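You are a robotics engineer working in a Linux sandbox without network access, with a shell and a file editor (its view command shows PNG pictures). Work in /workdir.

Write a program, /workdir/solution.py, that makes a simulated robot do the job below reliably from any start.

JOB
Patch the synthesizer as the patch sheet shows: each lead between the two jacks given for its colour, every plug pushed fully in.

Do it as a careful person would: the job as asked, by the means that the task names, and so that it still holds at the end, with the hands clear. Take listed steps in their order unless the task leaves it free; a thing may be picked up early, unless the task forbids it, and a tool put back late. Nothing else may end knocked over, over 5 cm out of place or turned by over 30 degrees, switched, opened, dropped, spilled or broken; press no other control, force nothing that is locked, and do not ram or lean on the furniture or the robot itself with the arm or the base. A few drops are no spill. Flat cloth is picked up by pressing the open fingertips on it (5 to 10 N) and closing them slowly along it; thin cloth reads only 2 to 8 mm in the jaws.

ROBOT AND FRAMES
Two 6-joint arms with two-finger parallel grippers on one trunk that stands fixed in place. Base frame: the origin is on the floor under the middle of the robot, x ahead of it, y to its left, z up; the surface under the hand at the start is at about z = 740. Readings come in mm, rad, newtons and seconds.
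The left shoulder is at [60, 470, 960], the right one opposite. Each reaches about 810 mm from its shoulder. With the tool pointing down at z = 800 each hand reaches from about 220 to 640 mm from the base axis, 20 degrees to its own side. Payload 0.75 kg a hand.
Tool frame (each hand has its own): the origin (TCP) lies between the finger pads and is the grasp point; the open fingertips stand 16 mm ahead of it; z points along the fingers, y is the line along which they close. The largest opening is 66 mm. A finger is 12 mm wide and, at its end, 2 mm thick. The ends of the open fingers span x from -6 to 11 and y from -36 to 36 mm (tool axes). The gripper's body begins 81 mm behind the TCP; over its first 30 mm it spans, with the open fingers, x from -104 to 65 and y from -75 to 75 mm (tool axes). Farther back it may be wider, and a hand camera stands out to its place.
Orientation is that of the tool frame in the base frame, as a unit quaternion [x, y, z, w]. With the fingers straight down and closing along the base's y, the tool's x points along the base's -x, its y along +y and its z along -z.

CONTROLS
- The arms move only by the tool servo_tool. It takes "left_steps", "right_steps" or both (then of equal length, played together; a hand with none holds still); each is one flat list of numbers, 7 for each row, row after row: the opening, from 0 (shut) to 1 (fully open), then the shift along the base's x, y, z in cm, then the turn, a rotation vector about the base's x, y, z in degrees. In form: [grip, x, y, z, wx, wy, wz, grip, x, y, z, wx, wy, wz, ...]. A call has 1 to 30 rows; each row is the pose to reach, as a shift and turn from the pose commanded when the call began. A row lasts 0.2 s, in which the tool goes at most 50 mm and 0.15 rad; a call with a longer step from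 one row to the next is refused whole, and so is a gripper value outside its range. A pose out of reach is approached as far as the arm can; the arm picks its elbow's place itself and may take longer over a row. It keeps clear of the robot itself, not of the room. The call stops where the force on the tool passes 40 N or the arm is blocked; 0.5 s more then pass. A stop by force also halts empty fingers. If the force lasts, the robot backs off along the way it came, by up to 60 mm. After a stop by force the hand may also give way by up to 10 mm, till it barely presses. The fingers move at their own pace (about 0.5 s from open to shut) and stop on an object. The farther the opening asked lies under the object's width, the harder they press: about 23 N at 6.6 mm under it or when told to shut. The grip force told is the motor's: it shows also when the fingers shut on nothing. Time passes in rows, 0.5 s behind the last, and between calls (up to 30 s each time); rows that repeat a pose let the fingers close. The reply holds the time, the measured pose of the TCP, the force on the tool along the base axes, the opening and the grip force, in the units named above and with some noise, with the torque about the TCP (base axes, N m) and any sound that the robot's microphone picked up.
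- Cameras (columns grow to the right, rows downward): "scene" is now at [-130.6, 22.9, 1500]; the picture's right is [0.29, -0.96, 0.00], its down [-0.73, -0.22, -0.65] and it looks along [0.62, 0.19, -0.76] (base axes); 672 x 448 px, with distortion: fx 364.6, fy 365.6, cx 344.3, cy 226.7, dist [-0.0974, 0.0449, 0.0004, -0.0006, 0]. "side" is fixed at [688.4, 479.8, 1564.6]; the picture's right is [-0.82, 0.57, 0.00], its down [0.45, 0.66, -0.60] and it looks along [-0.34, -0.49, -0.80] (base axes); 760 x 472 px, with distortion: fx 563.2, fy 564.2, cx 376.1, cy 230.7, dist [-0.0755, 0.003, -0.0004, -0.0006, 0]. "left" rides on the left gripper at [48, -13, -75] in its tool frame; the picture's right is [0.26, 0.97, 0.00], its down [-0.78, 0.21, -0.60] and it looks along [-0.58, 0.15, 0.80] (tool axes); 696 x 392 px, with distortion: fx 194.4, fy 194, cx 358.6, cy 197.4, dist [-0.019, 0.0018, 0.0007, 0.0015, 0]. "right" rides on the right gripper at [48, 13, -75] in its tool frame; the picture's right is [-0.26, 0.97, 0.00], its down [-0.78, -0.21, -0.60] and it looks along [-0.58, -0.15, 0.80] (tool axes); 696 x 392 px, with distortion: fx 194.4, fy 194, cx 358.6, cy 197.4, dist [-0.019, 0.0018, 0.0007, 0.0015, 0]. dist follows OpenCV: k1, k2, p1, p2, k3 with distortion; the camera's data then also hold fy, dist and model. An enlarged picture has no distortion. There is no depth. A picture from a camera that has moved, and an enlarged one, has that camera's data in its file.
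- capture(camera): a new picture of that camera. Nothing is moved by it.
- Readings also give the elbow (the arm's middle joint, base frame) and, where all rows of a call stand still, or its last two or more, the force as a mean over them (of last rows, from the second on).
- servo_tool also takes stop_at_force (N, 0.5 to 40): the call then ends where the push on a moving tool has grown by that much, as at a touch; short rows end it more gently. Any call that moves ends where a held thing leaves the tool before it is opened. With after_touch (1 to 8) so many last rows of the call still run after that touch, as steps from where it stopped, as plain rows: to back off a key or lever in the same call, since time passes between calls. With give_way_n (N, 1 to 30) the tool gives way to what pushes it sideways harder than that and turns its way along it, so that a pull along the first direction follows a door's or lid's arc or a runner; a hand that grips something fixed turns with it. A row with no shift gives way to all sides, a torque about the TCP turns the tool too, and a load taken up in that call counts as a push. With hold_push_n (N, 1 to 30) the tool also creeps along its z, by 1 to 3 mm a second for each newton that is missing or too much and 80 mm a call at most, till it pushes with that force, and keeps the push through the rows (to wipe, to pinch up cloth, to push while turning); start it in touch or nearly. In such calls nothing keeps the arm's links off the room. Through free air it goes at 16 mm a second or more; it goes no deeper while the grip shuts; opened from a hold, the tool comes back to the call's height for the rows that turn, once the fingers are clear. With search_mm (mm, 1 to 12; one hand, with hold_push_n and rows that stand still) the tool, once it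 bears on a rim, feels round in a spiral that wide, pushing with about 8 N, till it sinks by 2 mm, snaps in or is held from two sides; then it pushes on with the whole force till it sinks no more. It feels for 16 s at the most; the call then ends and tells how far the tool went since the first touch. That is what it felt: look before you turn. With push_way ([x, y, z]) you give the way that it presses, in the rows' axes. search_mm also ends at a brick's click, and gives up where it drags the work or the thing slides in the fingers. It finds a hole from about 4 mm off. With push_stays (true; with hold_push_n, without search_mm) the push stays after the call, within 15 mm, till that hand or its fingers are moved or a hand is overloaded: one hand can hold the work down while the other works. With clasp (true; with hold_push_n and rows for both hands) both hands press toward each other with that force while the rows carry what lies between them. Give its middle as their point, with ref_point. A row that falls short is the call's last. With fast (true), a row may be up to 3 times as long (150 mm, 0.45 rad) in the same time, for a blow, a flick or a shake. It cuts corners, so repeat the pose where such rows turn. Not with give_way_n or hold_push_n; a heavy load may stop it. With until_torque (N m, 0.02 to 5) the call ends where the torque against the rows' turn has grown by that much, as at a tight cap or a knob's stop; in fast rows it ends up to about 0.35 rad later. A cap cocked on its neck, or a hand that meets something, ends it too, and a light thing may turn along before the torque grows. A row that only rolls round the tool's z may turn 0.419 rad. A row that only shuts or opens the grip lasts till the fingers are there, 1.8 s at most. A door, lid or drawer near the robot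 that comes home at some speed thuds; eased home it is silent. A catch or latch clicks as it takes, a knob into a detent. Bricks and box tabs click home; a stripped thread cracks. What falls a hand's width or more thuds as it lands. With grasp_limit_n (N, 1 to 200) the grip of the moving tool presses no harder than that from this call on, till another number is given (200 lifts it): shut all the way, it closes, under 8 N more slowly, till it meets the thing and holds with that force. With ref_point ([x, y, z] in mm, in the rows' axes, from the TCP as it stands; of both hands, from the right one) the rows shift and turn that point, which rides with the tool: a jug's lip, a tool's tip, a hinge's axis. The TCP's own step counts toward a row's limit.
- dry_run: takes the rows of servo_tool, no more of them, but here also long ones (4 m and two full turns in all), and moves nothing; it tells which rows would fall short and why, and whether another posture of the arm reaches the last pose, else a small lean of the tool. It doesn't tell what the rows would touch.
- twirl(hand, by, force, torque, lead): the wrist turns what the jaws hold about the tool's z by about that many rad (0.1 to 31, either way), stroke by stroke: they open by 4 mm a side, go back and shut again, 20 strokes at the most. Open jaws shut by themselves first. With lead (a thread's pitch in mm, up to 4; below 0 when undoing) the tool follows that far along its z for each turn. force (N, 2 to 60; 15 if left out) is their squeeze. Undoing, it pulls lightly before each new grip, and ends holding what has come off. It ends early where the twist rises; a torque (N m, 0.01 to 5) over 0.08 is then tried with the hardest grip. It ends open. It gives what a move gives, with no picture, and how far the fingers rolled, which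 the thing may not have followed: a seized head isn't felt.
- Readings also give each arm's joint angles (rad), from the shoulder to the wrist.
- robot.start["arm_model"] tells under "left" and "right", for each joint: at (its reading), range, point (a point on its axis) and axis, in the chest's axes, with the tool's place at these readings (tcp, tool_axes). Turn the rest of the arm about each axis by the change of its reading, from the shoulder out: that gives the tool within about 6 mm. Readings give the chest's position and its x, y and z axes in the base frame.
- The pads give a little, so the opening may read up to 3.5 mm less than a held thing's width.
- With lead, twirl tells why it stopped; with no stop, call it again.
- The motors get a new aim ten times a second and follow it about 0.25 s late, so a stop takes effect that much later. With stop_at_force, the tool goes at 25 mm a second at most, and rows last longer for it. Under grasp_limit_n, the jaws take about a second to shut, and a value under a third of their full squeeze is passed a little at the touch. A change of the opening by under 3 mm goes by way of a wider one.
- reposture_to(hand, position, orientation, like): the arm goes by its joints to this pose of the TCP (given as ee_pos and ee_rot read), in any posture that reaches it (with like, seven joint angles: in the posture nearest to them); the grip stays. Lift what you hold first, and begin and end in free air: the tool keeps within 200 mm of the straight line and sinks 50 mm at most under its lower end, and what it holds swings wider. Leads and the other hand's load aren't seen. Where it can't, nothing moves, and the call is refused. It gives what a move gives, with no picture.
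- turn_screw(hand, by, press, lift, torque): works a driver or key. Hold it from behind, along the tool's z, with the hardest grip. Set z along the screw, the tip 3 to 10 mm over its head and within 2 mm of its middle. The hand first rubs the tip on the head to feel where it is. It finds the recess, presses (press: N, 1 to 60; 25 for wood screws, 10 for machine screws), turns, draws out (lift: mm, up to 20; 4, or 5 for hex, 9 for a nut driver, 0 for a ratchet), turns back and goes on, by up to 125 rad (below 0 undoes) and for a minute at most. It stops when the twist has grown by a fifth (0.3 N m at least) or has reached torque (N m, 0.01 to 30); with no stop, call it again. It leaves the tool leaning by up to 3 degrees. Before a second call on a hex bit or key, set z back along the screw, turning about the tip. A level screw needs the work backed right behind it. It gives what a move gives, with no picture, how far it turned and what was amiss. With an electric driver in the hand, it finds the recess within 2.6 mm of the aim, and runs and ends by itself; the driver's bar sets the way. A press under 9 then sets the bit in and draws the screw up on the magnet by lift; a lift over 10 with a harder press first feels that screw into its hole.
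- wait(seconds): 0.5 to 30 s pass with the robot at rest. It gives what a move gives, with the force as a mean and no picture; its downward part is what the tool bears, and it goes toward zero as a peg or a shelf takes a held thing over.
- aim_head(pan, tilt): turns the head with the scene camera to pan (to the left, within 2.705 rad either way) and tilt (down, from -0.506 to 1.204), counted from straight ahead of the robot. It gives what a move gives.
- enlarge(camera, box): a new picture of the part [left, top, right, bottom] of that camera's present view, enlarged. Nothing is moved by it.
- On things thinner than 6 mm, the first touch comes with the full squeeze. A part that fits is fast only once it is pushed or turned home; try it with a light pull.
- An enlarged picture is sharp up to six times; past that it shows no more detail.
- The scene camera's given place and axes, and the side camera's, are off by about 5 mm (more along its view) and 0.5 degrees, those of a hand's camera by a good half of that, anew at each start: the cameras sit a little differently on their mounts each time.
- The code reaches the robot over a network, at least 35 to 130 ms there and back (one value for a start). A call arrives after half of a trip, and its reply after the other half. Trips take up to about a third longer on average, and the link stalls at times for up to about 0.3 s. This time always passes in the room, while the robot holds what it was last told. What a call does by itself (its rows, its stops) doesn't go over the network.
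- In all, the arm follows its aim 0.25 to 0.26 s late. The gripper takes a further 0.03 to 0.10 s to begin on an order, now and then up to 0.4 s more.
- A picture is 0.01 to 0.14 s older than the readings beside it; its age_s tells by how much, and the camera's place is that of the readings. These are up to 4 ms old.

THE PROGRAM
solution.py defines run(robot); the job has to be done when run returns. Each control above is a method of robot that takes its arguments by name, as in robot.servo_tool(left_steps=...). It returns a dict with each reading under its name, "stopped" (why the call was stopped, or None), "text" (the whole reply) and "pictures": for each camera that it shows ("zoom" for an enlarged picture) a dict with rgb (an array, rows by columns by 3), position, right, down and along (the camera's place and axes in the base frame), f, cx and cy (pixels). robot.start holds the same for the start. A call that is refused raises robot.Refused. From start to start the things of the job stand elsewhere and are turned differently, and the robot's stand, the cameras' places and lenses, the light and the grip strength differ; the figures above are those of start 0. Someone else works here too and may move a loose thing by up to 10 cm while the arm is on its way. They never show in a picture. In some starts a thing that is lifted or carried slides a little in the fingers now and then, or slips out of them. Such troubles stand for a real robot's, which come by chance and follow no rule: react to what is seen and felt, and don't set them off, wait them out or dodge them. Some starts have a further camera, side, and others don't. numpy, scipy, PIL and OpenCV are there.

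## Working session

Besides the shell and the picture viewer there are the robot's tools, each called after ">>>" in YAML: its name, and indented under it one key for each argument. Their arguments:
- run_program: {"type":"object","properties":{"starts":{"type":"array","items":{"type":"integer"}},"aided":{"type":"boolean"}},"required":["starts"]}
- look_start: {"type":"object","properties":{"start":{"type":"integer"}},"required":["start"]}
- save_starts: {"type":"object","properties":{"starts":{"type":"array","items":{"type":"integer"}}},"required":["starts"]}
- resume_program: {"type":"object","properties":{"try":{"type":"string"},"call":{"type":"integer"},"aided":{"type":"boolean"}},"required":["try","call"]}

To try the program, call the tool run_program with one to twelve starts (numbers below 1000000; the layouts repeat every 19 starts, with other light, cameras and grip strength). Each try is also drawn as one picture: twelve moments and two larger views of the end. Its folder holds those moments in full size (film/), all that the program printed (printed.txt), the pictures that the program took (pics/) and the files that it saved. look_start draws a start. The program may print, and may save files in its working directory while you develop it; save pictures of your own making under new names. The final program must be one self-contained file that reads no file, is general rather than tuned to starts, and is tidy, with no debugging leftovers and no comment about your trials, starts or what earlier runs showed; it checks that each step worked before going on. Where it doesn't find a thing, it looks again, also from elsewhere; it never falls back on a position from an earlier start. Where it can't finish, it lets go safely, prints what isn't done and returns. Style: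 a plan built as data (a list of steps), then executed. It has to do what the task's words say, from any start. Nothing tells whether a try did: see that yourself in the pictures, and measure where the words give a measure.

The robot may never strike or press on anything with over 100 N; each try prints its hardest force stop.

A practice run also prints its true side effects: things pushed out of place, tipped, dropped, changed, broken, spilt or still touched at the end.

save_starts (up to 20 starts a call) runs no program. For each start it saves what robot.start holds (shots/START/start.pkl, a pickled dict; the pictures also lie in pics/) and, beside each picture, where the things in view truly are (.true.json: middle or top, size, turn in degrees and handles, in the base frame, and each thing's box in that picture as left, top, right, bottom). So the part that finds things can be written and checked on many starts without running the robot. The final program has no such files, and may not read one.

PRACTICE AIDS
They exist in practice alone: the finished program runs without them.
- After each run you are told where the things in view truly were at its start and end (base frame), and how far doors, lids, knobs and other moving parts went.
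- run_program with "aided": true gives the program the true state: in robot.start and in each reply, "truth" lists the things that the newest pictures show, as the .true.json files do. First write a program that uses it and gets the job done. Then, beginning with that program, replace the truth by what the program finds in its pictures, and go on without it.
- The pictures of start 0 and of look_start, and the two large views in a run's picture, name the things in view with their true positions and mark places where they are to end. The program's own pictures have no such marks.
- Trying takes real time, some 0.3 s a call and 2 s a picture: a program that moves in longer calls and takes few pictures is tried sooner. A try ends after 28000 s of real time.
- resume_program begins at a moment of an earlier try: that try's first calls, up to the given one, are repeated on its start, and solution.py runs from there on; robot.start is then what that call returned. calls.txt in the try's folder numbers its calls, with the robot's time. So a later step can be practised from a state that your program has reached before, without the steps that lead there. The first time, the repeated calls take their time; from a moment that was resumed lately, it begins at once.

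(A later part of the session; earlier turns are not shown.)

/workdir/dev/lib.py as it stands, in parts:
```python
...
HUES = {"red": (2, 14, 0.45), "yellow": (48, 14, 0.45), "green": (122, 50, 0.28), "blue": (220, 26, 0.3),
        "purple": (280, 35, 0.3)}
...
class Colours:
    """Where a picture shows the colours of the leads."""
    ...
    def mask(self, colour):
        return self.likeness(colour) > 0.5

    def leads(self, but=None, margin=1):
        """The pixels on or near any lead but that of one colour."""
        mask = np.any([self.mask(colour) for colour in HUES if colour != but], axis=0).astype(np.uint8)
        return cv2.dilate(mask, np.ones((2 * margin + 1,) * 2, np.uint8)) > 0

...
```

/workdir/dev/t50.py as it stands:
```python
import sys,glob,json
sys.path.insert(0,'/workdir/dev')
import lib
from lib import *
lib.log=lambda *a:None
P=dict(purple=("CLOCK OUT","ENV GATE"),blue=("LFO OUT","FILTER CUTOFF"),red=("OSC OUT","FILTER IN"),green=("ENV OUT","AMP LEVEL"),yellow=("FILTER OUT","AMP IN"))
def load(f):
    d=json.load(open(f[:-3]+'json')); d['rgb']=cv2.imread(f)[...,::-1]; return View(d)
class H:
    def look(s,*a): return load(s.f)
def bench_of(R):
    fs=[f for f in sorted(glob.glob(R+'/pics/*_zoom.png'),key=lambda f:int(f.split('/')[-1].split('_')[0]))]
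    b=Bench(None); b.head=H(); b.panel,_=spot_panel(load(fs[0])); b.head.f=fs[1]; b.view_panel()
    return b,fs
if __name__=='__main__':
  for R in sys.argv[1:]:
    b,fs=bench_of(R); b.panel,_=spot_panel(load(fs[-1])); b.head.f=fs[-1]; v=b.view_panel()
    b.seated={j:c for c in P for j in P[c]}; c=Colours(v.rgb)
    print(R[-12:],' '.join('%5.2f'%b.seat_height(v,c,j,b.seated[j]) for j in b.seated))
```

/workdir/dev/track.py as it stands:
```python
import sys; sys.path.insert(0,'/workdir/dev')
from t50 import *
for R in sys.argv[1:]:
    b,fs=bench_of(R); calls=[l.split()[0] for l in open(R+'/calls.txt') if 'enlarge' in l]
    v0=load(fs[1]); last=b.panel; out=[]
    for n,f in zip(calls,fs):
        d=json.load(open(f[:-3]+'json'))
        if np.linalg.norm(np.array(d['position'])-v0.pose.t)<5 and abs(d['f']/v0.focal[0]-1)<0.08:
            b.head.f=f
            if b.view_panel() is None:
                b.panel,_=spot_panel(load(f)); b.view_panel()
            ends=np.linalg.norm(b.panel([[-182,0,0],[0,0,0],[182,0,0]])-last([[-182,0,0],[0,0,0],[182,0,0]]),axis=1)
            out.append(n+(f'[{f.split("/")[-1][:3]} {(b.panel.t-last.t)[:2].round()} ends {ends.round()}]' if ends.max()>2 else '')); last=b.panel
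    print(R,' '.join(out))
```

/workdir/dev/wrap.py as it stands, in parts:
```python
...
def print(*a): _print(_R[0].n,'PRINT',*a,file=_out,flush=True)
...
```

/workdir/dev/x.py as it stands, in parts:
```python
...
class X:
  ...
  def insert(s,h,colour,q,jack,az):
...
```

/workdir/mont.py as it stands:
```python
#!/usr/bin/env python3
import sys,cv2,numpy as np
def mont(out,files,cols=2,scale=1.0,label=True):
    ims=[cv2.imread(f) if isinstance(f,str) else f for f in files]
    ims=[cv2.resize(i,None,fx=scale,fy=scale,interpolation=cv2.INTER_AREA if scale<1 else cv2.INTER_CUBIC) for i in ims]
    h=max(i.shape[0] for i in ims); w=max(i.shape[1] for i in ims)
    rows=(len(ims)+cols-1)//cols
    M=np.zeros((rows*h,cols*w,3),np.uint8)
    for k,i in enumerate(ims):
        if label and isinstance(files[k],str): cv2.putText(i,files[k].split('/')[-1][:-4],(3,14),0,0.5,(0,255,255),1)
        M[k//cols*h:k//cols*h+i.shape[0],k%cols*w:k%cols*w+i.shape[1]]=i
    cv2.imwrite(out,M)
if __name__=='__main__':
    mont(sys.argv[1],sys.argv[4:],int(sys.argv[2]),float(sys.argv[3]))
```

```bash
cd /workdir && cp src_061/solution_final.txt solution.py && ls runs | tail -3 && ls runs/06[23]*/pics
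```

```text
061_start311
062_start301
063_start301
runs/062_start301/pics:
202_scene.json
202_scene.png
203_side.json
203_side.png
204_right.json
204_right.png
205_scene.json
205_scene.png
206_zoom.json
206_zoom.png
207_side.json
207_side.png
208_zoom.json
208_zoom.png

runs/063_start301/pics:
204_scene.json
204_scene.png
205_side.json
205_side.png
206_right.json
206_right.png
207_scene.json
207_scene.png
208_zoom.json
208_zoom.png
209_side.json
209_side.png
210_zoom.json
210_zoom.png
```

```bash
cd /workdir && python3 mont.py v/a.png 2 1.0 runs/062_start301/pics/206_zoom.png runs/062_start301/pics/208_zoom.png runs/063_start301/pics/208_zoom.png runs/063_start301/pics/210_zoom.png
```

```text
(no output)
```

View /workdir/v/a.png

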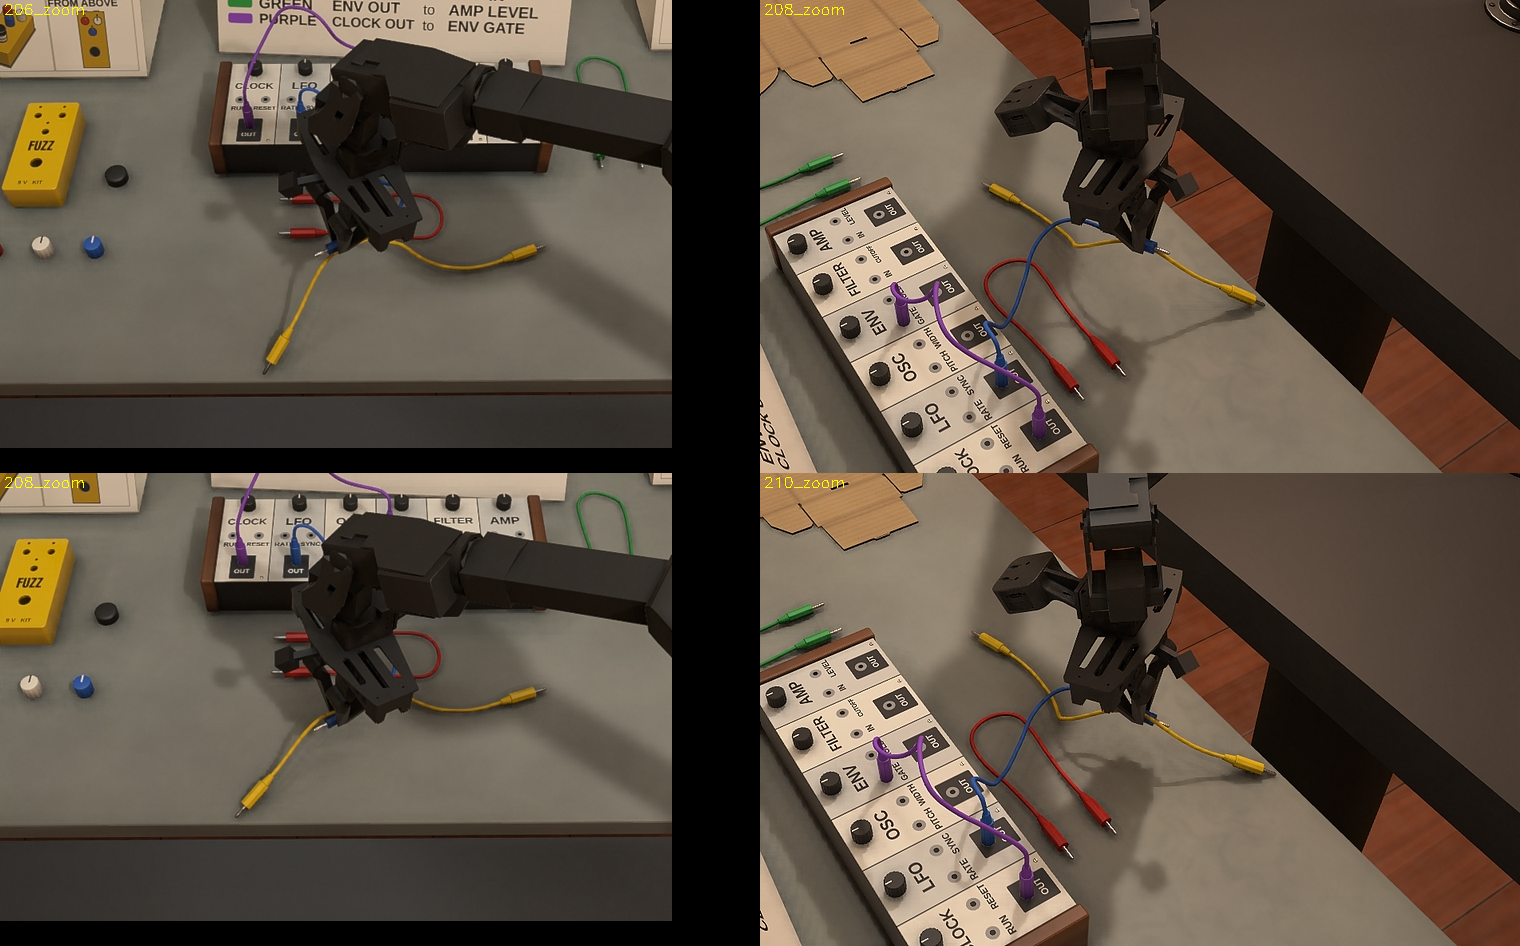

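```bash
cd /workdir && python3 dev/pics.py 061_start301 155 170 | tail -12; grep -n "HELD_\|OPENING" src/00_head.py src/45_arm.py src/25_fingers.py | head -20; cat src/55_bench.py
```

```text
v/c157.png v/c158.png v/c159.png v/c161.png v/c163.png v/c165.png v/c169.png src/00_head.py:46:FULL_OPENING, LOOK_OPENING, PICK_OPENING, RELEASE_OPENING = 66.0, 44.0, 22.0, 18.0
src/00_head.py:47:HELD_OPENING, HELD_SLACK = 9.8, 1.6
src/25_fingers.py:16:    points, ways = finger_outline(FULL_OPENING)
# ---------------------------------------------------------------- the bench, as the cameras show it

Loose = namedtuple("Loose", "plug crowding")


class Eye:
    """A camera that stands still for now, where the robot reads it or at a pose that is better known."""

    def __init__(self, robot, camera, pose=None):
        self.robot, self.camera = robot, camera
        self.view = View(robot.capture(camera=camera)["pictures"][camera])
        self.view.pose = pose or self.view.pose

    def look(self, point, width):
        """A picture round a point, about this wide there."""
        zoom = self.view.size[0] / self.view.scale_at(point) / width
        view = enlarged(self.robot, self.camera, self.view.size, self.view.project(point), np.clip(zoom, 1.2, 6))
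        view.pose = self.view.pose
        return view

    def tied_to(self, panel):
        """The same camera, shifted so that it sees the panel where the scene camera does."""
        seen, likeness = spot(self.view, self.view.grey, drawn_panel, PANEL_HALF + 10, [panel], PANEL_HALF + 50)
        log('  tied', panel.t - seen.t, round(likeness, 2)) #DEV
        if likeness > 0.4:
            self.view.pose = self.view.pose.shifted(panel.t - seen.t)
        return self


def hand_points(opening):
    """Points on the hand's surface, and how far each lies from the fingertips."""
    def span(a, b):
        return np.linspace(a, b, int(abs(b - a) / 14) + 2)

    points = []
    for z in np.r_[16:-30:-6, -30:-77:-12]:
        x0, x1, y0, y1 = (np.interp(z, FINGER_SECTIONS[:, 0], column) for column in FINGER_SECTIONS.T[1:])
        points += [(x, side * (y + opening / 2), z) for x, y, side in product(span(x0, x1), (y0, y1), (1, -1))]
    for block in HAND_BLOCKS:
        points += product(*(span(*ends) for ends in block))
    points = np.array(points)
    return points, np.hypot(points[:, 0], points[:, 2] - 16)


HAND_POINTS = {opening: hand_points(opening) for opening in (0, RELEASE_OPENING, PICK_OPENING)}


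def gap_to_posts(points, posts):
    """Each point's distance from the nearest upright block, given as x, y, half its width and depth, and its top."""
    posts = np.array(posts, float)[:, None]
    beyond = np.concatenate([np.abs(points[:, :2] - posts[..., :2]) - posts[..., 2:4],
                             points[:, 2:] - posts[..., 4:]], -1)
    return (np.linalg.norm(np.maximum(beyond, 0), axis=-1) + np.minimum(beyond.max(-1), 0)).min(0)


class Bench:
    """Where the synthesizer, the sheet and the leads are, which jacks hold a plug, and which of those stand proud."""

    def __init__(self, robot):
        self.robot = robot
        self.panel = self.picture = self.diagram = self.head = None
        self.overview = self.leads = self.edge = None
        self.seated, self.proud, self.trapped = {}, {}, []

    def turn_head(self, pan):
        self.robot.aim_head(pan=pan, tilt=0.9)
        self.head = Eye(self.robot, "scene")

    def find_panel(self):
        """Finds the panel anew; the first time, it keeps a picture of it to know it by."""
        for pan in (0.0, 0.4, -0.4):
            self.turn_head(pan)
            self.panel, likeness = spot_panel(self.head.look(TABLE_MIDDLE + [0, 500 * pan, 0], 1000))
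            view = self.view_panel() if likeness > 0.4 else None
            if view:
                return view
        raise Setback("the synthesizer is not in view")

    def view_panel(self):
        """Updates the panel's pose. Returns a picture whose pose is in the panel's axes, or None if it is gone."""
        view = self.head.look(self.panel.t, 440)
        camera = self.panel.inv() @ view.pose
        picture = drawn_panel(PRINT_SCALE) if self.picture is None else self.picture
        change, agree = track_panel(view, Pose(), camera, picture, np.array([5, 5, 8, 0.5, 0.5, 2]), (12, 4, 3),
                                    Colours(view.rgb).leads(margin=2))
        log('  panel agree', agree, change.t) #DEV
        if agree < 12:
            return None
        self.panel = level_panel(view, change @ camera)
        view.pose = change @ camera
        if self.picture is None:
            grid = view.project(panel_grid(PRINT_SCALE)).astype(np.float32)
            self.picture = cv2.remap(view.grey, grid, None, cv2.INTER_CUBIC)
        return view

    def find_edge(self):
        """Notes how near to the robot the table shows, along the base's x."""
        view = self.head.look(TABLE_MIDDLE, 1150)
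        xs = np.arange(self.panel.t[0] - 160, 150, -2)
        strips = [[(x, y, TABLE_Z) for x in xs] for y in range(-300, 301, 20)]
        grey = np.median(sample(view.grey, view.project(strips)), 0)
        self.edge = xs[np.argmin(grey[3:] - grey[:-3])]
        log('edge', self.edge) #DEV

    def read_patch(self):
        patch = {}
        for aside, width in ((0, 700), (-150, 700), (150, 700), (0, 1000)):
            found, diagram = read_sheet(self.head.look(self.panel([aside, 220, 90]), width))
            if len(found) > len(patch):
                patch, self.diagram = found, diagram
            if len(patch) == len(HUES):
                break
        return patch

    def seat_height(self, view, colours, jack, colour):
        """How far the plug in a jack stands out above its seat, or None if it isn't there.

        A plug that is known to have gone in may be hidden by others; any other has to show clearly.
        """
        home, known = Plug(JACKS[jack], -UP), jack in self.seated
        hidden = colours.leads(but=colour)
        spine = view.project(home.at(np.linspace(-BODY, -8, 10)))
        if sample((colours.mask(colour) | hidden & known).astype(np.float32), spine).mean() < 0.6:
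            return None
        to_camera = view.pose.inv()
        plug = fit_plug(view, colours.cover(colour), home.moved(to_camera), to_camera.R[:, 1],
                        [0.02, 0.5, 4, 1, 0.1], hidden).moved(view.pose)
        log('  seat', jack, plug.shoulder - JACKS[jack], round(plug.misfit, 2)) #DEV
        if plug.misfit < 0.6 and -2 < plug.shoulder[2] < PIN:
            return plug.shoulder[2]
        return 0.0 if known else None

    @staticmethod
    def runs_under(view, colours, colour):
        """Whether a lead passes out of sight at the synthesizer's outline and comes out again."""
        (x, y), margin = SYNTH_HALF, 10
        corners = list(product((-x - margin, x + margin), (-y - margin, y), (TABLE_Z - PANEL_Z, 0)))
        outline = cv2.convexHull(view.project(corners).astype(np.int32))
        within = cv2.fillConvexPoly(np.zeros(view.grey.shape, np.uint8), outline, 1)
        pieces, _ = ndimage.label(within & colours.mask(colour))
        return (np.bincount(pieces.ravel())[1:] > 20).sum() > 1

    def level_under(self, view, pixel):
        """The heights of what may carry a thing that shows at a pixel."""
        x, y, _ = self.panel.inv()(view.on_level(pixel, PANEL_Z + PLUG_HALF)[0])
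        gap = max(abs(x) - SYNTH_HALF[0], abs(y) - SYNTH_HALF[1])
        return [PANEL_Z] * int(gap < 5) + [TABLE_Z] * int(gap > -15)

    def loose_plugs(self, eye, colour, worst, shunned):
        """The plugs of a colour that a camera shows outside the jacks, other than the shunned ones."""
        wide = eye.look(TABLE_MIDDLE, 1150)
        colours = Colours(wide.rgb)
        if eye is self.head:
            self.overview, self.leads = wide, {but: colours.leads(but).astype(np.float32) for but in (None, colour)}
        cover = colours.cover(colour)
        foot = 25 - DIAGRAM_RISE
        sheet = self.diagram([[-230, foot, 0], [230, foot, 0], [230, 100, 0], [-230, 100, 0]])
        cv2.fillConvexPoly(cover, np.clip(wide.project(sheet), -9999, 9999).astype(np.int32), 0)
        broad = int(24 * wide.scale_at(TABLE_MIDDLE))
        cover[cv2.dilate(cv2.blur(cover, (broad, broad)), np.ones((broad + 3,) * 2)) > 0.85] = 0
        standing = [Plug(self.panel(JACKS[jack]), -UP) for jack in self.seated if self.seated[jack] == colour]

        found, views = [], []
        for pixel, _ in plug_shapes(cover, wide.scale_at(TABLE_MIDDLE), 10):
            place = wide.on_level(pixel, TABLE_Z + 15)[0]
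            if (len(found) + len(standing) >= 2 or len(views) == 4 or place[0] > self.diagram.t[0] - 60
                    or abs(place[1]) > 520 or any(view.inside(view.project(place), 70) for view in views)):
                continue
            view = eye.look(place, 290)
            views.append(view)
            found += self.plugs_in(view, colour, standing + shunned + [loose.plug for loose in found], worst)
        return sorted(found, key=lambda loose: loose.plug.misfit)[:2 - len(standing)]

    def plugs_in(self, view, colour, known, worst):
        """The resting plugs of a colour in a close picture, other than the known ones."""
        colours = Colours(view.rgb)
        cover, hidden = colours.cover(colour), colours.leads(but=colour)
        leads = colours.leads(margin=0).astype(np.float32)
        scale = view.scale_at(view.on_level(view.size / 2, TABLE_Z + 15)[0])
        flanks = np.array(list(product([0], [-16, -13, -10, -7.5, 7.5, 10, 13, 16], range(-22, -6, 2))))
        found = []

        def is_new(pixel):
            return all(np.linalg.norm(view.project(plug.middle) - pixel) > 8 * scale
                       for plug in known + [loose.plug for loose in found])

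        for pixel, way in plug_shapes(cover, scale):
            if is_new(pixel) and view.inside(pixel, 20 * scale):
                plug = min((resting_plug(view, cover, hidden, pixel, way, level)
                            for level in self.level_under(view, pixel)), key=lambda plug: plug.misfit)
                log('  cand', plug.at(-11), describe(plug), round(plug.misfit, 2)) if plug.misfit < 0.9 else None #DEV
                if plug.misfit < worst and plug.way[2] < 0.25 and is_new(view.project(plug.middle)):
                    frame = Pose(axes(plug.way, view.pose.t - plug.middle), plug.shoulder)
                    found.append(Loose(plug, sample(leads, view.project(frame(flanks))).mean()))
        return found

    def outward(self, place):
        """The way from the synthesizer's nearest side or corner to a place, seen from above."""
        place = self.panel.inv()(place)[:2]
        beyond = np.sign(place) * np.maximum(np.abs(place) - SYNTH_HALF, 0)
        return self.panel.R @ [*beyond - [0, 0.1], 0]

    def litter(self, place, radius, but=None):
        """The share of the table round a place that leads and other bright things cover, but those of one colour."""
        points = panel_grid(0.5, (radius, radius)) + [*place[:2], TABLE_Z + 3]
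        return sample(self.leads[but], self.overview.project(points)).mean()

    def tangle(self, pose, plugged):
        """A cost for the hand's body coming near the cables that arch between these jacks."""
        points, spans = HAND_POINTS[RELEASE_OPENING]
        posts = [(*place[:2], 0, 0, ARCH_HEIGHT) for a, b in product(plugged, repeat=2) if plugged[a] == plugged[b]
                 for place in np.linspace(JACKS[a], (JACKS[a] + JACKS[b]) / 2, 6)]
        gap = gap_to_posts((self.panel.inv() @ pose)(points[spans > 90]), posts).min()
        return (max(45 - gap, 0) / 15) ** 2

    def clearance(self, hand, pose, opening):
        """How much room a hand has at a pose, beyond what its errors need."""
        points, spans = HAND_POINTS[opening]
        points = pose(points)
        posts = [(0, 0, *SYNTH_HALF, 0)] + [(x, KNOB_Y, 9, 9, 16) for x in MODULE_X]
        posts += [(*JACKS[jack][:2], PLUG_HALF, PLUG_HALF, BODY + TAIL) for jack in self.seated]
        back = max(self.panel.t[0], pose.t[0]) + 40
        gaps = np.min([gap_to_posts(self.panel.inv()(points), posts),
                       gap_to_posts(points - hand.chain.shift, ROBOT_POSTS),
                       points[:, 2] - TABLE_Z - 30 * ((spans > 80) & (np.abs(points[:, 1]) > 350)),
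                       (points - [back, 0, TABLE_Z]) @ [-np.cos(SHEET_LEAN), 0, np.sin(SHEET_LEAN)]], axis=0)
        return ((gaps - np.interp(spans, [8, 50, 200], [-2.3, 4, 17])) / (0.2 + spans / 150)).min()
```

```bash
cd /workdir && python3 mont.py v/a.png 2 1.0 v/c159.png v/c165.png v/c169.png runs/062_start301/pics/204_right.png
```

```text
(no output)
```

View /workdir/v/a.png

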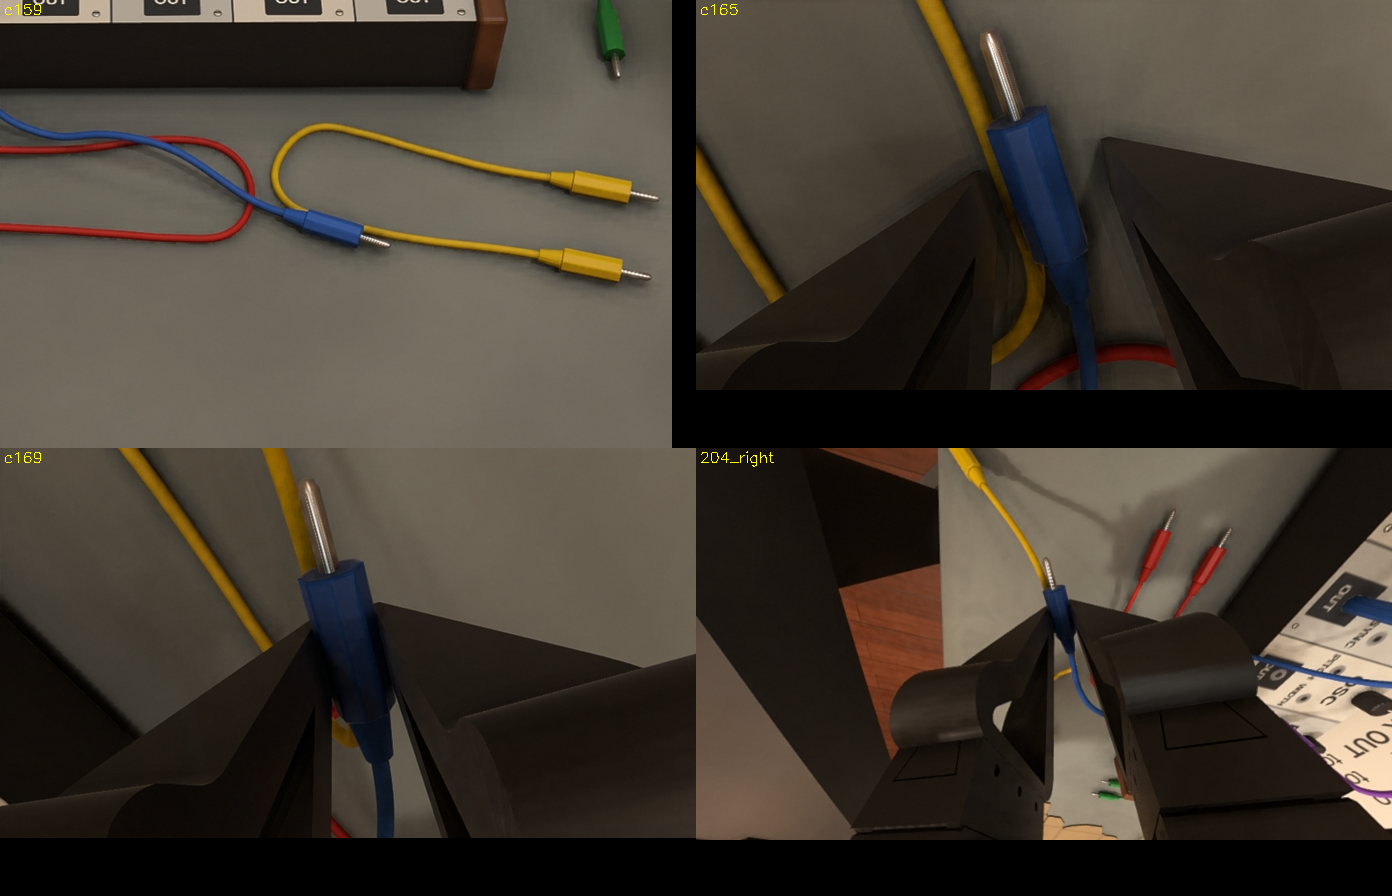

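```bash
cd /workdir && cat dev/wrap.py dev/pics.py; ls -d runs/0[3456]2_* runs/04[23]_* runs/05[23]_* runs/060_* | sed 's/_start.*//' | sort | uniq -c; cat src/20_colour.py
```

```text
import pickle, time as _time, traceback
np.set_printoptions(precision=1,suppress=True,linewidth=200,legacy='1.25') if np.__version__>='2' else np.set_printoptions(precision=1,suppress=True,linewidth=200)
_out=open('out.txt','w'); _R=[]
CAP,SETBACKS=900,12
class Cap(BaseException): pass
_print=print
def print(*a): _print(_R[0].n,'PRINT',*a,file=_out,flush=True)
def log(*a):
    _print(_R[0].n,*a,file=_out,flush=True)
    _R[0].setbacks+=str(a[0]).startswith('SETBACK')
class Logged:
    def __init__(s,r): s.r=r; s.start=r.start; s.n=0; s.setbacks=0; s.log=[]; s.truth={}; s.aims=[]
    def __getattr__(s,name):
        f=getattr(s.r,name)
        if name=='Refused': return f
        def g(**k):
            if s.n>=CAP or s.setbacks>=SETBACKS: raise Cap()
            s.n+=1; r=f(**k)
            for c,p in r['pictures'].items():
                cv2.imwrite(f'c{s.n:03d}.jpg',p['rgb'][...,::-1],[cv2.IMWRITE_JPEG_QUALITY,90])
            for c in HUES:
                ts=[t for t in r.get('truth') or [] if t['name']==c+' plug']
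                if ts and r['pictures']: s.truth[c]=ts
            s.log.append((s.n,name,k,{a:b for a,b in r.items() if a!='pictures'}))
            extra=[l for l in r['text'].split('\n') if not l.startswith(('left_','right_','time','chest','head','left joints','right joints','taken','stops so far')) and 'times; it has' not in l]
            if extra: log('   ',name,extra)
            return r
        return g
    def save(s): pickle.dump(s.log,open('log.pkl','wb')); pickle.dump(s.aims,open('aims.pkl','wb'))
def truth(c): return ' '.join(f"T{np.array(t['centre']).astype(int)}h{(t['yaw']+270)%360-180:.0f}d{90-t['tilt']}" for t in _R[0].truth.get(c,[]))
_T0=_time.time()
def clock(): return f"real {_time.time()-_T0:.0f} robot {[l[3]['time'] for l in _R[0].log if 'time' in l[3]][-1]} at {_time.strftime('%H:%M:%S')}"
def describe(p): return f"h{np.degrees(np.arctan2(p.way[1],p.way[0])):.0f}d{-np.degrees(np.arcsin(p.way[2])):.0f}"
def snapshot(p):
    r=_R[0]
    if 'side' in r.start['pictures']:
        v=View(r.start['pictures']['side']); enlarged(r,'side',v.size,v.project(p.bench.panel([0,-80,0])),1.8)
    else: p.bench.head.look(p.bench.panel([0,-80,0]),700)
_run=run
def run(robot):
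    robot=Logged(robot); _R.append(robot); t=_time.time()
    pickle.dump(robot.start,open('start.pkl','wb'))
    try: _run(robot)
    except Cap: log('CAPPED')
    except Exception: log(traceback.format_exc()); raise
    finally: log('END real',round(_time.time()-t),'cpu',round(_time.process_time())); robot.save()
# pics.py RUN from to -> links v/cNNN.png for enlarge calls in the range
import sys,glob,shutil
R='runs/'+sys.argv[1]; a,b=map(int,sys.argv[2:4])
fs=sorted(glob.glob(R+'/pics/*_zoom.png'),key=lambda f:int(f.split('/')[-1].split('_')[0]))
calls=[int(l.split()[0]) for l in open(R+'/calls.txt') if 'enlarge' in l]
for n,f in zip(calls,fs):
    if a<=n<=b: shutil.copy(f,f'v/c{n}.png'); print(f'v/c{n}.png',end=' ')
     12 runs/032
     24 runs/042
      1 runs/043
     24 runs/052
     12 runs/053
      8 runs/060
      1 runs/062
# ---------------------------------------------------------------- colours

def white_balanced(rgb):
    """The picture with the cast of its commonest near-grey taken out."""
    pixels = rgb[::4, ::4].reshape(-1, 3).astype(np.float32) + 1
    pixels = pixels[(pixels.max(1) < 250) & (pixels.mean(1) > 55)]
    casts = np.log(pixels[:, [0, 2]] / pixels[:, [1]])
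    cast = np.array([0.05, -0.08])
    likely = np.exp(-((casts - cast) ** 2).sum(1) / 0.045)
    for width in (0.15, 0.1, 0.07, 0.05):
        weight = likely * np.exp(-((casts - cast) ** 2).sum(1) / (2 * width ** 2))
        cast = (weight @ casts + 1e-6 * cast) / (weight.sum() + 1e-6)
    return (rgb / np.exp([cast[0], 0, cast[1]])).astype(np.float32)


class Colours:
    """Where a picture shows the colours of the leads."""

    def __init__(self, rgb):
        self.rgb = white_balanced(rgb)
        smooth = cv2.GaussianBlur(self.rgb, (0, 0), 0.6)
        self.hue, saturation, value = cv2.split(cv2.cvtColor(smooth, cv2.COLOR_RGB2HSV))
        self.saturation = saturation * value / (value + 5)

    def likeness(self, colour):
        """From 0 to 1, whatever the shade."""
        hue, width, least = HUES[colour]
        gap = (self.hue - hue + 180) % 360 - 180
        return np.clip(0.5 + (self.saturation * np.exp(-(gap / width) ** 4) - least) / 0.36, 0, 1)

    def mask(self, colour):
        return self.likeness(colour) > 0.5

    def leads(self, but=None, margin=1):
        """The pixels on or near any lead but that of one colour."""
        mask = np.any([self.mask(colour) for colour in HUES if colour != but], axis=0).astype(np.uint8)
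        return cv2.dilate(mask, np.ones((2 * margin + 1,) * 2, np.uint8)) > 0

    def cover(self, colour):
        """The share of each pixel that has this colour: along an edge, the mix of what lies on either side."""
        likeness = self.likeness(colour)
        mask = (likeness > 0.5).astype(np.float32)
        disc = cv2.getStructuringElement(cv2.MORPH_ELLIPSE, (5, 5))
        inner, outer = cv2.erode(mask, disc), cv2.erode(1 - mask, disc)
        front, back = (cv2.GaussianBlur(self.rgb * weight[..., None], (0, 0), 1.6)
                       / (cv2.GaussianBlur(weight, (0, 0), 1.6)[..., None] + 1e-9)
                       for weight in (inner + 1e-3 * mask, outer + 1e-3 * (1 - mask)))
        share = (((self.rgb - back) * (front - back)).sum(-1) + 60 * likeness) / (((front - back) ** 2).sum(-1) + 60)
        return cv2.GaussianBlur(np.clip(share, inner, 1 - outer).astype(np.float32), (0, 0), 0.5)
```

```bash
cd /workdir && ls runs/*/out.txt | sed 's/_start.*//' | sort | uniq -c | tr '\n' ' '; ls runs/061_start301/pics | head; cat runs/061_start301/pics/$(ls runs/061_start301/pics | grep zoom.json | sed -n 60p); ls runs/053* -d; nproc; cat build.sh; cat src/25_fingers.py | head -70
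```

```text
      1 runs/006       1 runs/007       3 runs/008       1 runs/009       1 runs/010       1 runs/011       1 runs/012       1 runs/013       3 runs/014       1 runs/015       1 runs/016       6 runs/017       1 runs/018       3 runs/019      12 runs/020      12 runs/021       1 runs/022       1 runs/023      12 runs/024       1 runs/025      12 runs/026       1 runs/027       1 runs/028       1 runs/029       1 runs/030      12 runs/031       1 runs/038       1 runs/039       1 runs/040       1 runs/041       1 runs/046       1 runs/047       1 runs/048       1 runs/049       8 runs/051       8 runs/060 000_left.json
000_left.png
000_right.json
000_right.png
000_scene.json
000_scene.png
000_side.json
000_side.png
007_scene.json
007_scene.png
{"position": [431.2, -95.4, 836.8], "right": [0.0058, 0.9672, 0.2538], "down": [-0.2234, -0.2461, 0.9431], "along": [0.9747, -0.0621, 0.2147], "f": 373.0, "cx": 363.3, "cy": 361.1, "age_s": 0.024}runs/053_start1001
runs/053_start1002
runs/053_start1003
runs/053_start235
runs/053_start236
runs/053_start237
runs/053_start238
runs/053_start240
runs/053_start241
runs/053_start242
runs/053_start251
runs/053_start258
2
#!/bin/bash
cd /workdir
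python3 - "$@" <<'Q'
import sys,glob
parts=[open(f).read().rstrip('\n') for f in sorted(glob.glob('src/*.py'))]
open('dev/lib.py','w').write('\n\n\n'.join(parts)+'\n')
if sys.argv[1:]==['final']:
    open('solution.py','w').write('\n'.join(l for l in '\n\n\n'.join(parts).split('\n') if '#DEV' not in l)+'\n')
elif sys.argv[1:]!=['lib']:
    parts+=[open(f).read().rstrip('\n') for f in sys.argv[1:]]
    open('solution.py','w').write('\n\n\n'.join(parts)+'\n')
Q
# ---------------------------------------------------------------- the fingers in their own camera

def finger_outline(opening):
    """Points on the outline of both fingers, and the way the outline runs there."""
    points, ways = [], []
    for side in (1, -1):
        for (a, b), count in zip(FINGER_EDGES, (30, 30, 6)):
            along = a + (b - a) * np.linspace(0, 1, count + 4)[2:-2, None]
            points.append((along + [0, opening / 2, 0]) * [1, side, 1])
            ways.append(np.tile(unit(b - a) * [side, 1, side], (count, 1)))
    return np.vstack(points), np.vstack(ways)


def fit_mount(view, mount):
    """The camera's true place on the hand, from the outline of the fully open fingers."""
    points, ways = finger_outline(FULL_OPENING)
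    darkness = -np.log(np.clip(cv2.GaussianBlur(view.grey, (0, 0), 0.7), 25, 110))

    def outline(x):
        return view.pixels(mount.nudged(x).inv()(points))

    way = unit(view.pixels(mount.inv()(points + 0.1 * ways)) - outline(np.zeros(6)))
    normals = np.column_stack([way[:, 1], -way[:, 0]])
    tries = []
    for start in np.vstack([np.zeros(6), 3 * np.eye(6)[:3], -3 * np.eye(6)[:3]]):
        x = start
        for reach in (14, 10, 6, 3, 2):
            edges = outline(x) + normals * find_edges(darkness, outline(x), normals, reach)[0][:, None]
            x = robust_fit(lambda y: ((outline(y) - edges) * normals).sum(1), x,
                           [3, 3, 4, 0.3, 0.3, 0.3], reach / 6, 3)
        offsets, steepness = find_edges(darkness, outline(x), normals, 3)
        tries.append((mount.nudged(x), np.mean((np.abs(offsets) < 0.7) & (steepness > 0.05))))
    return max(tries, key=lambda found: found[1])[0]


def finger_mask(view, mount, opening, margin=1.0):
    """The pixels that the fingers may cover."""
    mask = np.zeros(view.grey.shape, np.uint8)
    hull = np.array([[7.4, 0.3, 16], [7.4, 2.5, 16], [-2, 0.3, 16], [-2, 2.5, 16], [15, 17.5, -20],
                     [17, 4.6, -30], [17, 21.7, -30], [-21.1, 5.5, -40], [-21.1, 25, -40]])
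    root = np.array([[x, y, z] for x, z in ((17, -30), (26, -44), (27, -55), (-26, -55), (-21.1, -40))
                     for y in (6.5, 26.0)])
    for side in (1, -1):
        for part in (hull, root):
            corners = view.pixels(mount.inv()((part + [0, opening / 2, 0]) * [1, side, 1]))
            cv2.fillConvexPoly(mask, cv2.convexHull(np.round(corners).astype(np.int32)), 1)
    size = 2 * int(margin * view.focal[0] / 100) + 1
    return cv2.dilate(mask, np.ones((size, size), np.uint8)) > 0
```

```bash
cd /workdir && ./build.sh lib && cat > dev/caught.py <<'E'
import sys,glob,json,pickle
sys.path.insert(0,'dev')
import builtins; builtins.log=lambda *a:None
from lib import *
out=[]
for R in sorted(sum((glob.glob(f'runs/{p}_start*') for p in sys.argv[1:]),[])):
    fs=sorted(glob.glob(R+'/pics/*_zoom.png'),key=lambda f:int(f.split('/')[-1].split('_')[0]))
    calls=[int(l.split()[0]) for l in open(R+'/calls.txt') if 'enlarge' in l]
    js=[json.load(open(f[:-3]+'json')) for f in fs]
    for i in range(min(len(fs),len(calls))-1):
        a,b=js[i],js[i+1]
        d=np.array(b['position'])-a['position']
        if calls[i+1]-calls[i] in(4,5) and 38<d[2]<60 and np.hypot(*d[:2])<15 and abs(a['f']-b['f'])<20:
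            res=[]
            for f in fs[i:i+2]:
                rgb=cv2.imread(f)[...,::-1]; C=Colours(rgb); H,W=rgb.shape[:2]
                yy,xx=np.mgrid[:H,:W]
                if not res:
                    core=np.hypot(xx-W/2,yy-H/2)<30
                    col=max(HUES,key=lambda c:C.mask(c)[core].sum())
                near=np.hypot(xx-W/2,yy-H/2-20)<(75 if not res else 110)
                res.append(int((C.leads(col,0)&near).sum()))
            out.append((R,calls[i],col,*res,fs[i],fs[i+1]))
pickle.dump(out,open('/tmp/caught.pkl','wb'))
print(len(out),'picks')
for o in out:
    if o[3]>100: print(o[:5])
E
time python3 dev/caught.py 032 042 052 061
```

```text
539 picks
('runs/032_start100', 59, 'purple', 3209, 319)
('runs/032_start100', 121, 'blue', 139, 591)
('runs/032_start101', 60, 'purple', 1213, 750)
('runs/032_start101', 381, 'green', 635, 902)
('runs/032_start102', 120, 'blue', 356, 1)
('runs/032_start102', 413, 'green', 162, 39)
('runs/032_start103', 132, 'blue', 1072, 169)
('runs/032_start103', 188, 'red', 783, 96)
('runs/032_start103', 304, 'green', 1385, 859)
('runs/032_start105', 243, 'green', 345, 1542)
('runs/032_start105', 274, 'green', 1124, 794)
('runs/032_start106', 152, 'blue', 770, 0)
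('runs/032_start106', 290, 'green', 1774, 70)
('runs/032_start109', 58, 'purple', 799, 605)
('runs/032_start111', 63, 'purple', 1035, 0)
('runs/032_start111', 128, 'blue', 1368, 954)
('runs/042_start201', 73, 'purple', 113, 0)
('runs/042_start201', 238, 'blue', 925, 186)
('runs/042_start202', 496, 'green', 116, 353)
('runs/042_start204', 73, 'purple', 346, 491)
('runs/042_start206', 73, 'purple', 808, 0)
('runs/042_start206', 149, 'blue', 1272, 1310)
('runs/042_start207', 163, 'blue', 778, 2009)
('runs/042_start207', 363, 'green', 244, 0)
('runs/042_start207', 400, 'green', 713, 0)
('runs/042_start208', 147, 'blue', 1399, 758)
('runs/042_start208', 241, 'red', 965, 0)
('runs/042_start211', 73, 'purple', 1513, 2244)
('runs/042_start211', 146, 'blue', 999, 11)
('runs/052_start224', 288, 'red', 670, 1490)
('runs/052_start225', 75, 'purple', 1124, 1419)
('runs/052_start225', 165, 'blue', 1894, 321)
('runs/052_start226', 145, 'blue', 325, 1377)
('runs/052_start227', 161, 'blue', 2754, 1974)
('runs/052_start227', 231, 'red', 1255, 974)
('runs/052_start227', 425, 'green', 1634, 0)
('runs/052_start230', 74, 'purple', 1385, 2409)
('runs/052_start230', 296, 'blue', 1068, 345)
('runs/052_start231', 77, 'purple', 1055, 90)
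('runs/052_start231', 148, 'blue', 1871, 29)
('runs/052_start231', 232, 'red', 323, 612)
('runs/052_start231', 376, 'green', 1073, 0)
('runs/052_start232', 75, 'purple', 702, 545)
('runs/052_start232', 147, 'blue', 1052, 130)
('runs/052_start233', 74, 'purple', 3042, 962)
('runs/052_start233', 566, 'green', 104, 36)
('runs/052_start234', 95, 'purple', 841, 786)
('runs/052_start239', 152, 'blue', 721, 227)
('runs/061_start300', 241, 'red', 2167, 800)
('runs/061_start301', 81, 'purple', 954, 509)
('runs/061_start301', 165, 'blue', 1507, 1183)
('runs/061_start302', 175, 'blue', 126, 1376)
('runs/061_start303', 172, 'blue', 1385, 2309)
('runs/061_start306', 289, 'blue', 1072, 609)
('runs/061_start307', 79, 'purple', 1458, 160)
('runs/061_start307', 164, 'blue', 1693, 962)
('runs/061_start308', 79, 'purple', 214, 0)
('runs/061_start308', 157, 'blue', 864, 0)
('runs/061_start309', 77, 'purple', 3366, 246)
('runs/061_start310', 78, 'purple', 1118, 599)
('runs/061_start310', 382, 'green', 117, 9)
real	2m4.376s
user	2m1.799s
sys	0m0.589s
```

```bash
cd /workdir && cat > /tmp/m.py <<'E'
import pickle,cv2,numpy as np
o=[x for x in pickle.load(open('/tmp/caught.pkl','rb')) if x[3]>300 and x[4]>200]
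tiles=[]
for x in o:
    ims=[cv2.imread(f)[20:380,348-130:348+130] for f in x[5:7]]
    t=cv2.resize(np.hstack(ims),None,fx=0.5,fy=0.5,interpolation=cv2.INTER_AREA)
    t=cv2.copyMakeBorder(t,0,3,0,5,cv2.BORDER_CONSTANT,value=(255,255,255))
    cv2.putText(t,f"{x[0][-3:]}:{x[1]}",(2,12),0,0.45,(0,255,255),1); tiles.append(t)
while len(tiles)%6: tiles.append(tiles[0]*0)
cv2.imwrite('v/a.png',np.vstack([np.hstack(tiles[i:i+6]) for i in range(0,len(tiles),6)])); print(len(o))
E
python3 /tmp/m.py
```

```text
34
```

View /workdir/v/a.png

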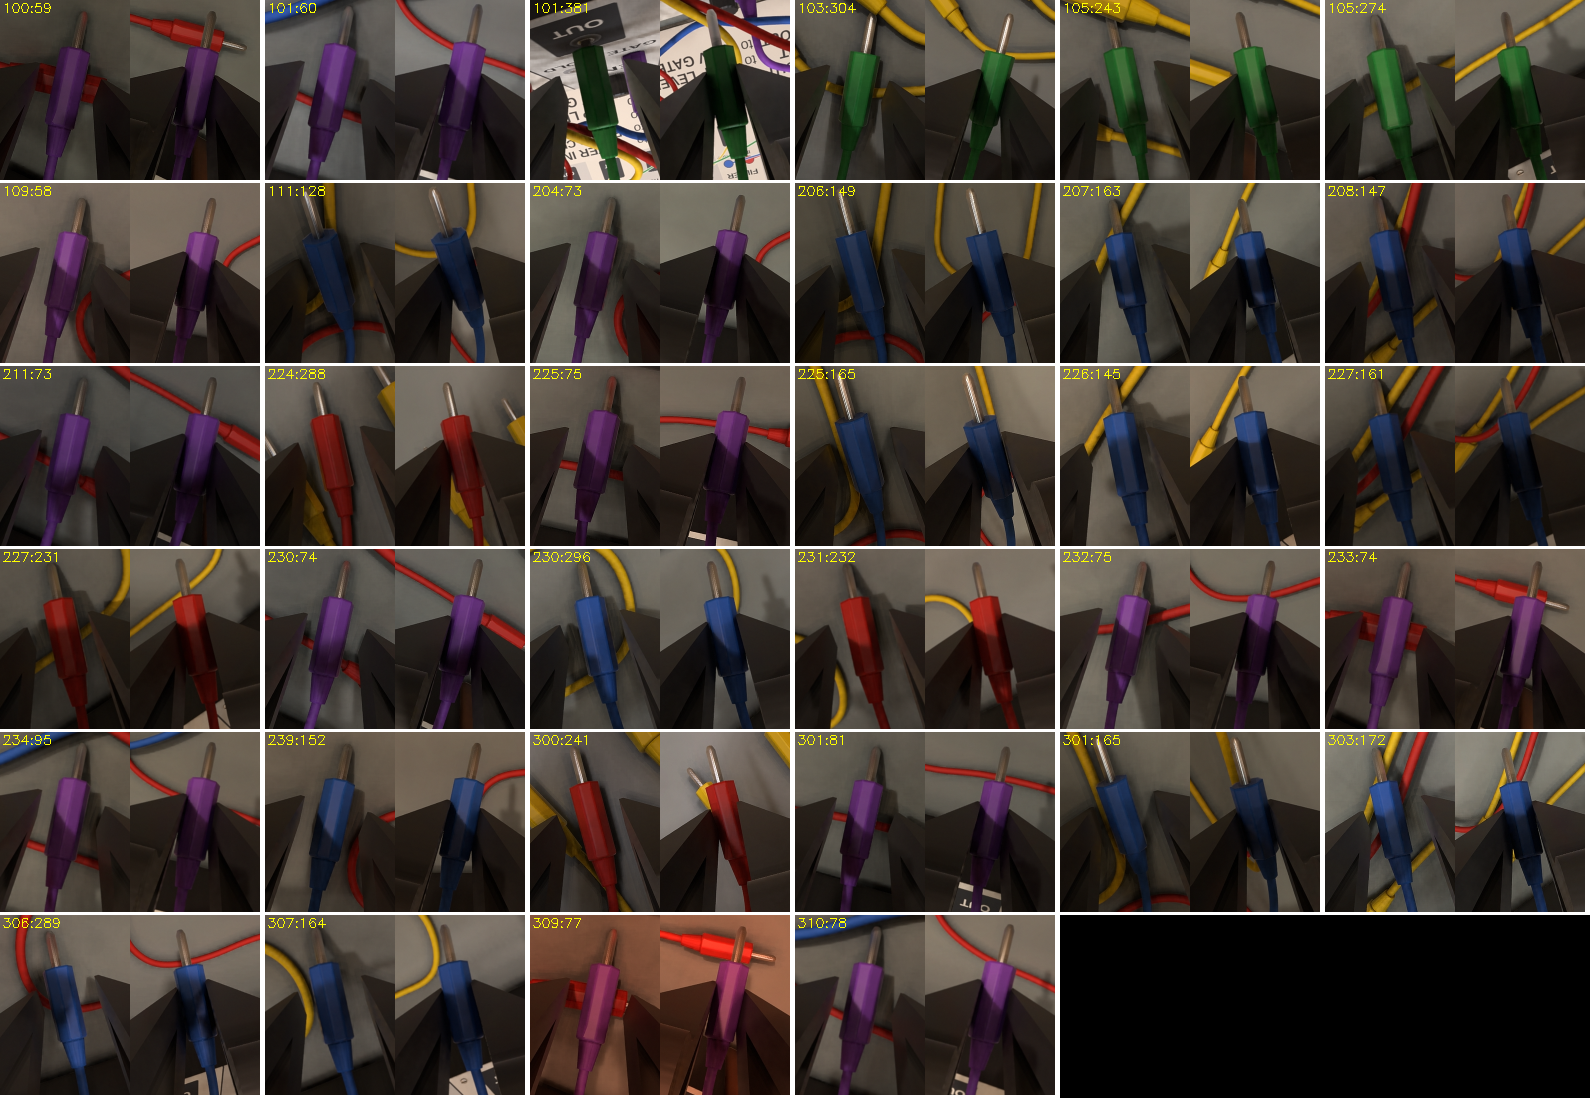

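```bash
cd /workdir && A=$(python3 dev/pics.py 061_start300 232 262); echo $A; python3 mont.py v/a.png 4 0.55 $A; cat runs/061_start300/printed.txt; cat runs/052_start224/printed.txt
```

```text
v/c232.png v/c233.png v/c234.png v/c235.png v/c237.png v/c239.png v/c241.png v/c245.png v/c247.png v/c249.png
Every lead is patched.
Setback: the fingers did not close on the red plug alone
Setback: the fingers did not close on the red plug alone
Every lead is patched.
```

View /workdir/v/a.png

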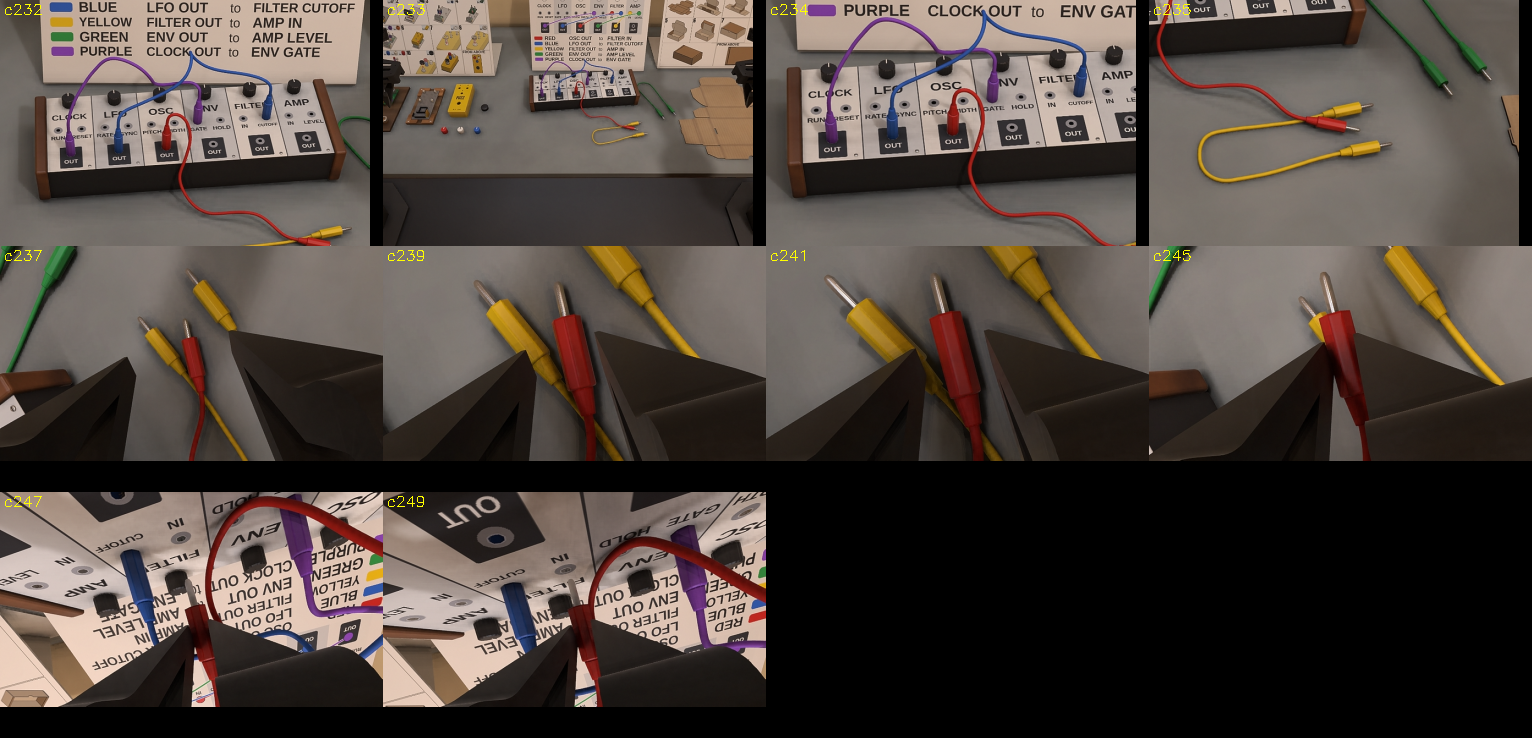

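```bash
cd /workdir && ./build.sh final && cmp solution.py src_061/solution_final.txt && echo same && python3 dev/track.py runs/061_start* | cut -c1-150; cat dev/verify.py
```

```text
same
runs/061_start300 8 29 69 107 153 190 232 270 317 356 381 422 459
runs/061_start301 8 29 70 110 157 181 228 268 306 332 373 411 435 476 515
runs/061_start302 8 29 71 109 166 204 244 281 323 363 388 428 481
runs/061_start303 8 29 85 123 163 201 241 279 320 367 396 444 482
runs/061_start304 8 29 69 108 148 186 228 273 338 375 399 440 496
runs/061_start305 8 29 69 107 159 202 243 280 321 359 383 424 463
runs/061_start306 8 29 151 193 239 281 318 358 399 445 484 527 565
runs/061_start307 8 29 70 108 153 193 234 271 311 350 374 414 452
runs/061_start308 8 29 70 108 148 187 242 282 323 354 392 417 457 495
runs/061_start309 8 29 69 106 155 193 236 273 325 362 386 427 465
runs/061_start310 8 29 69 108 148 186 228 266 306 348 373 415 455
runs/061_start311 8 29 74 112 152 194 218 268 317 357 394 421 477 515
import numpy as np, itertools, sys
sys.path.insert(0,'/workdir/dev')
from lib import JACKS, MODULE_X
P=dict(red=("OSC OUT","FILTER IN"),blue=("LFO OUT","FILTER CUTOFF"),yellow=("FILTER OUT","AMP IN"),green=("ENV OUT","AMP LEVEL"),purple=("CLOCK OUT","ENV GATE"))
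K=dict(clock=(MODULE_X[0],46),lfo=(MODULE_X[1],46),osc=(MODULE_X[2],46),env=(MODULE_X[3],46),filter=(MODULE_X[4],46),amp=(MODULE_X[5],46),synth=(0,0))
def check(n,ref,at,pts):
    pts=np.array(pts,float).reshape(5,2,2)
    B=np.vstack([p[np.argsort(-p[:,1])] for p in pts]); A=np.array([JACKS[j][:2] for c in P for j in P[c]])
    U,_,Vt=np.linalg.svd((B-B.mean(0)).T@(A-A.mean(0))); R=U@np.diag([1,np.linalg.det(U@Vt)])@Vt; t=B.mean(0)-R@A.mean(0)
    r=np.linalg.norm(A@R.T+t-B,axis=1).max()
    print(n,'worst plug-to-jack %.1f mm'%r,'synth',t.round(),'yaw %.1f'%np.degrees(np.arctan2(R[1,0],R[0,0])),'moved at',ref, '%.0f mm'%np.linalg.norm(R@K[ref]+t-at) if ref else '')
for l in sys.stdin:
    w=l.split()
    if w: check(w[0],None if w[1]=='-' else w[1],[float(x) for x in w[2:4]],w[4:])
```

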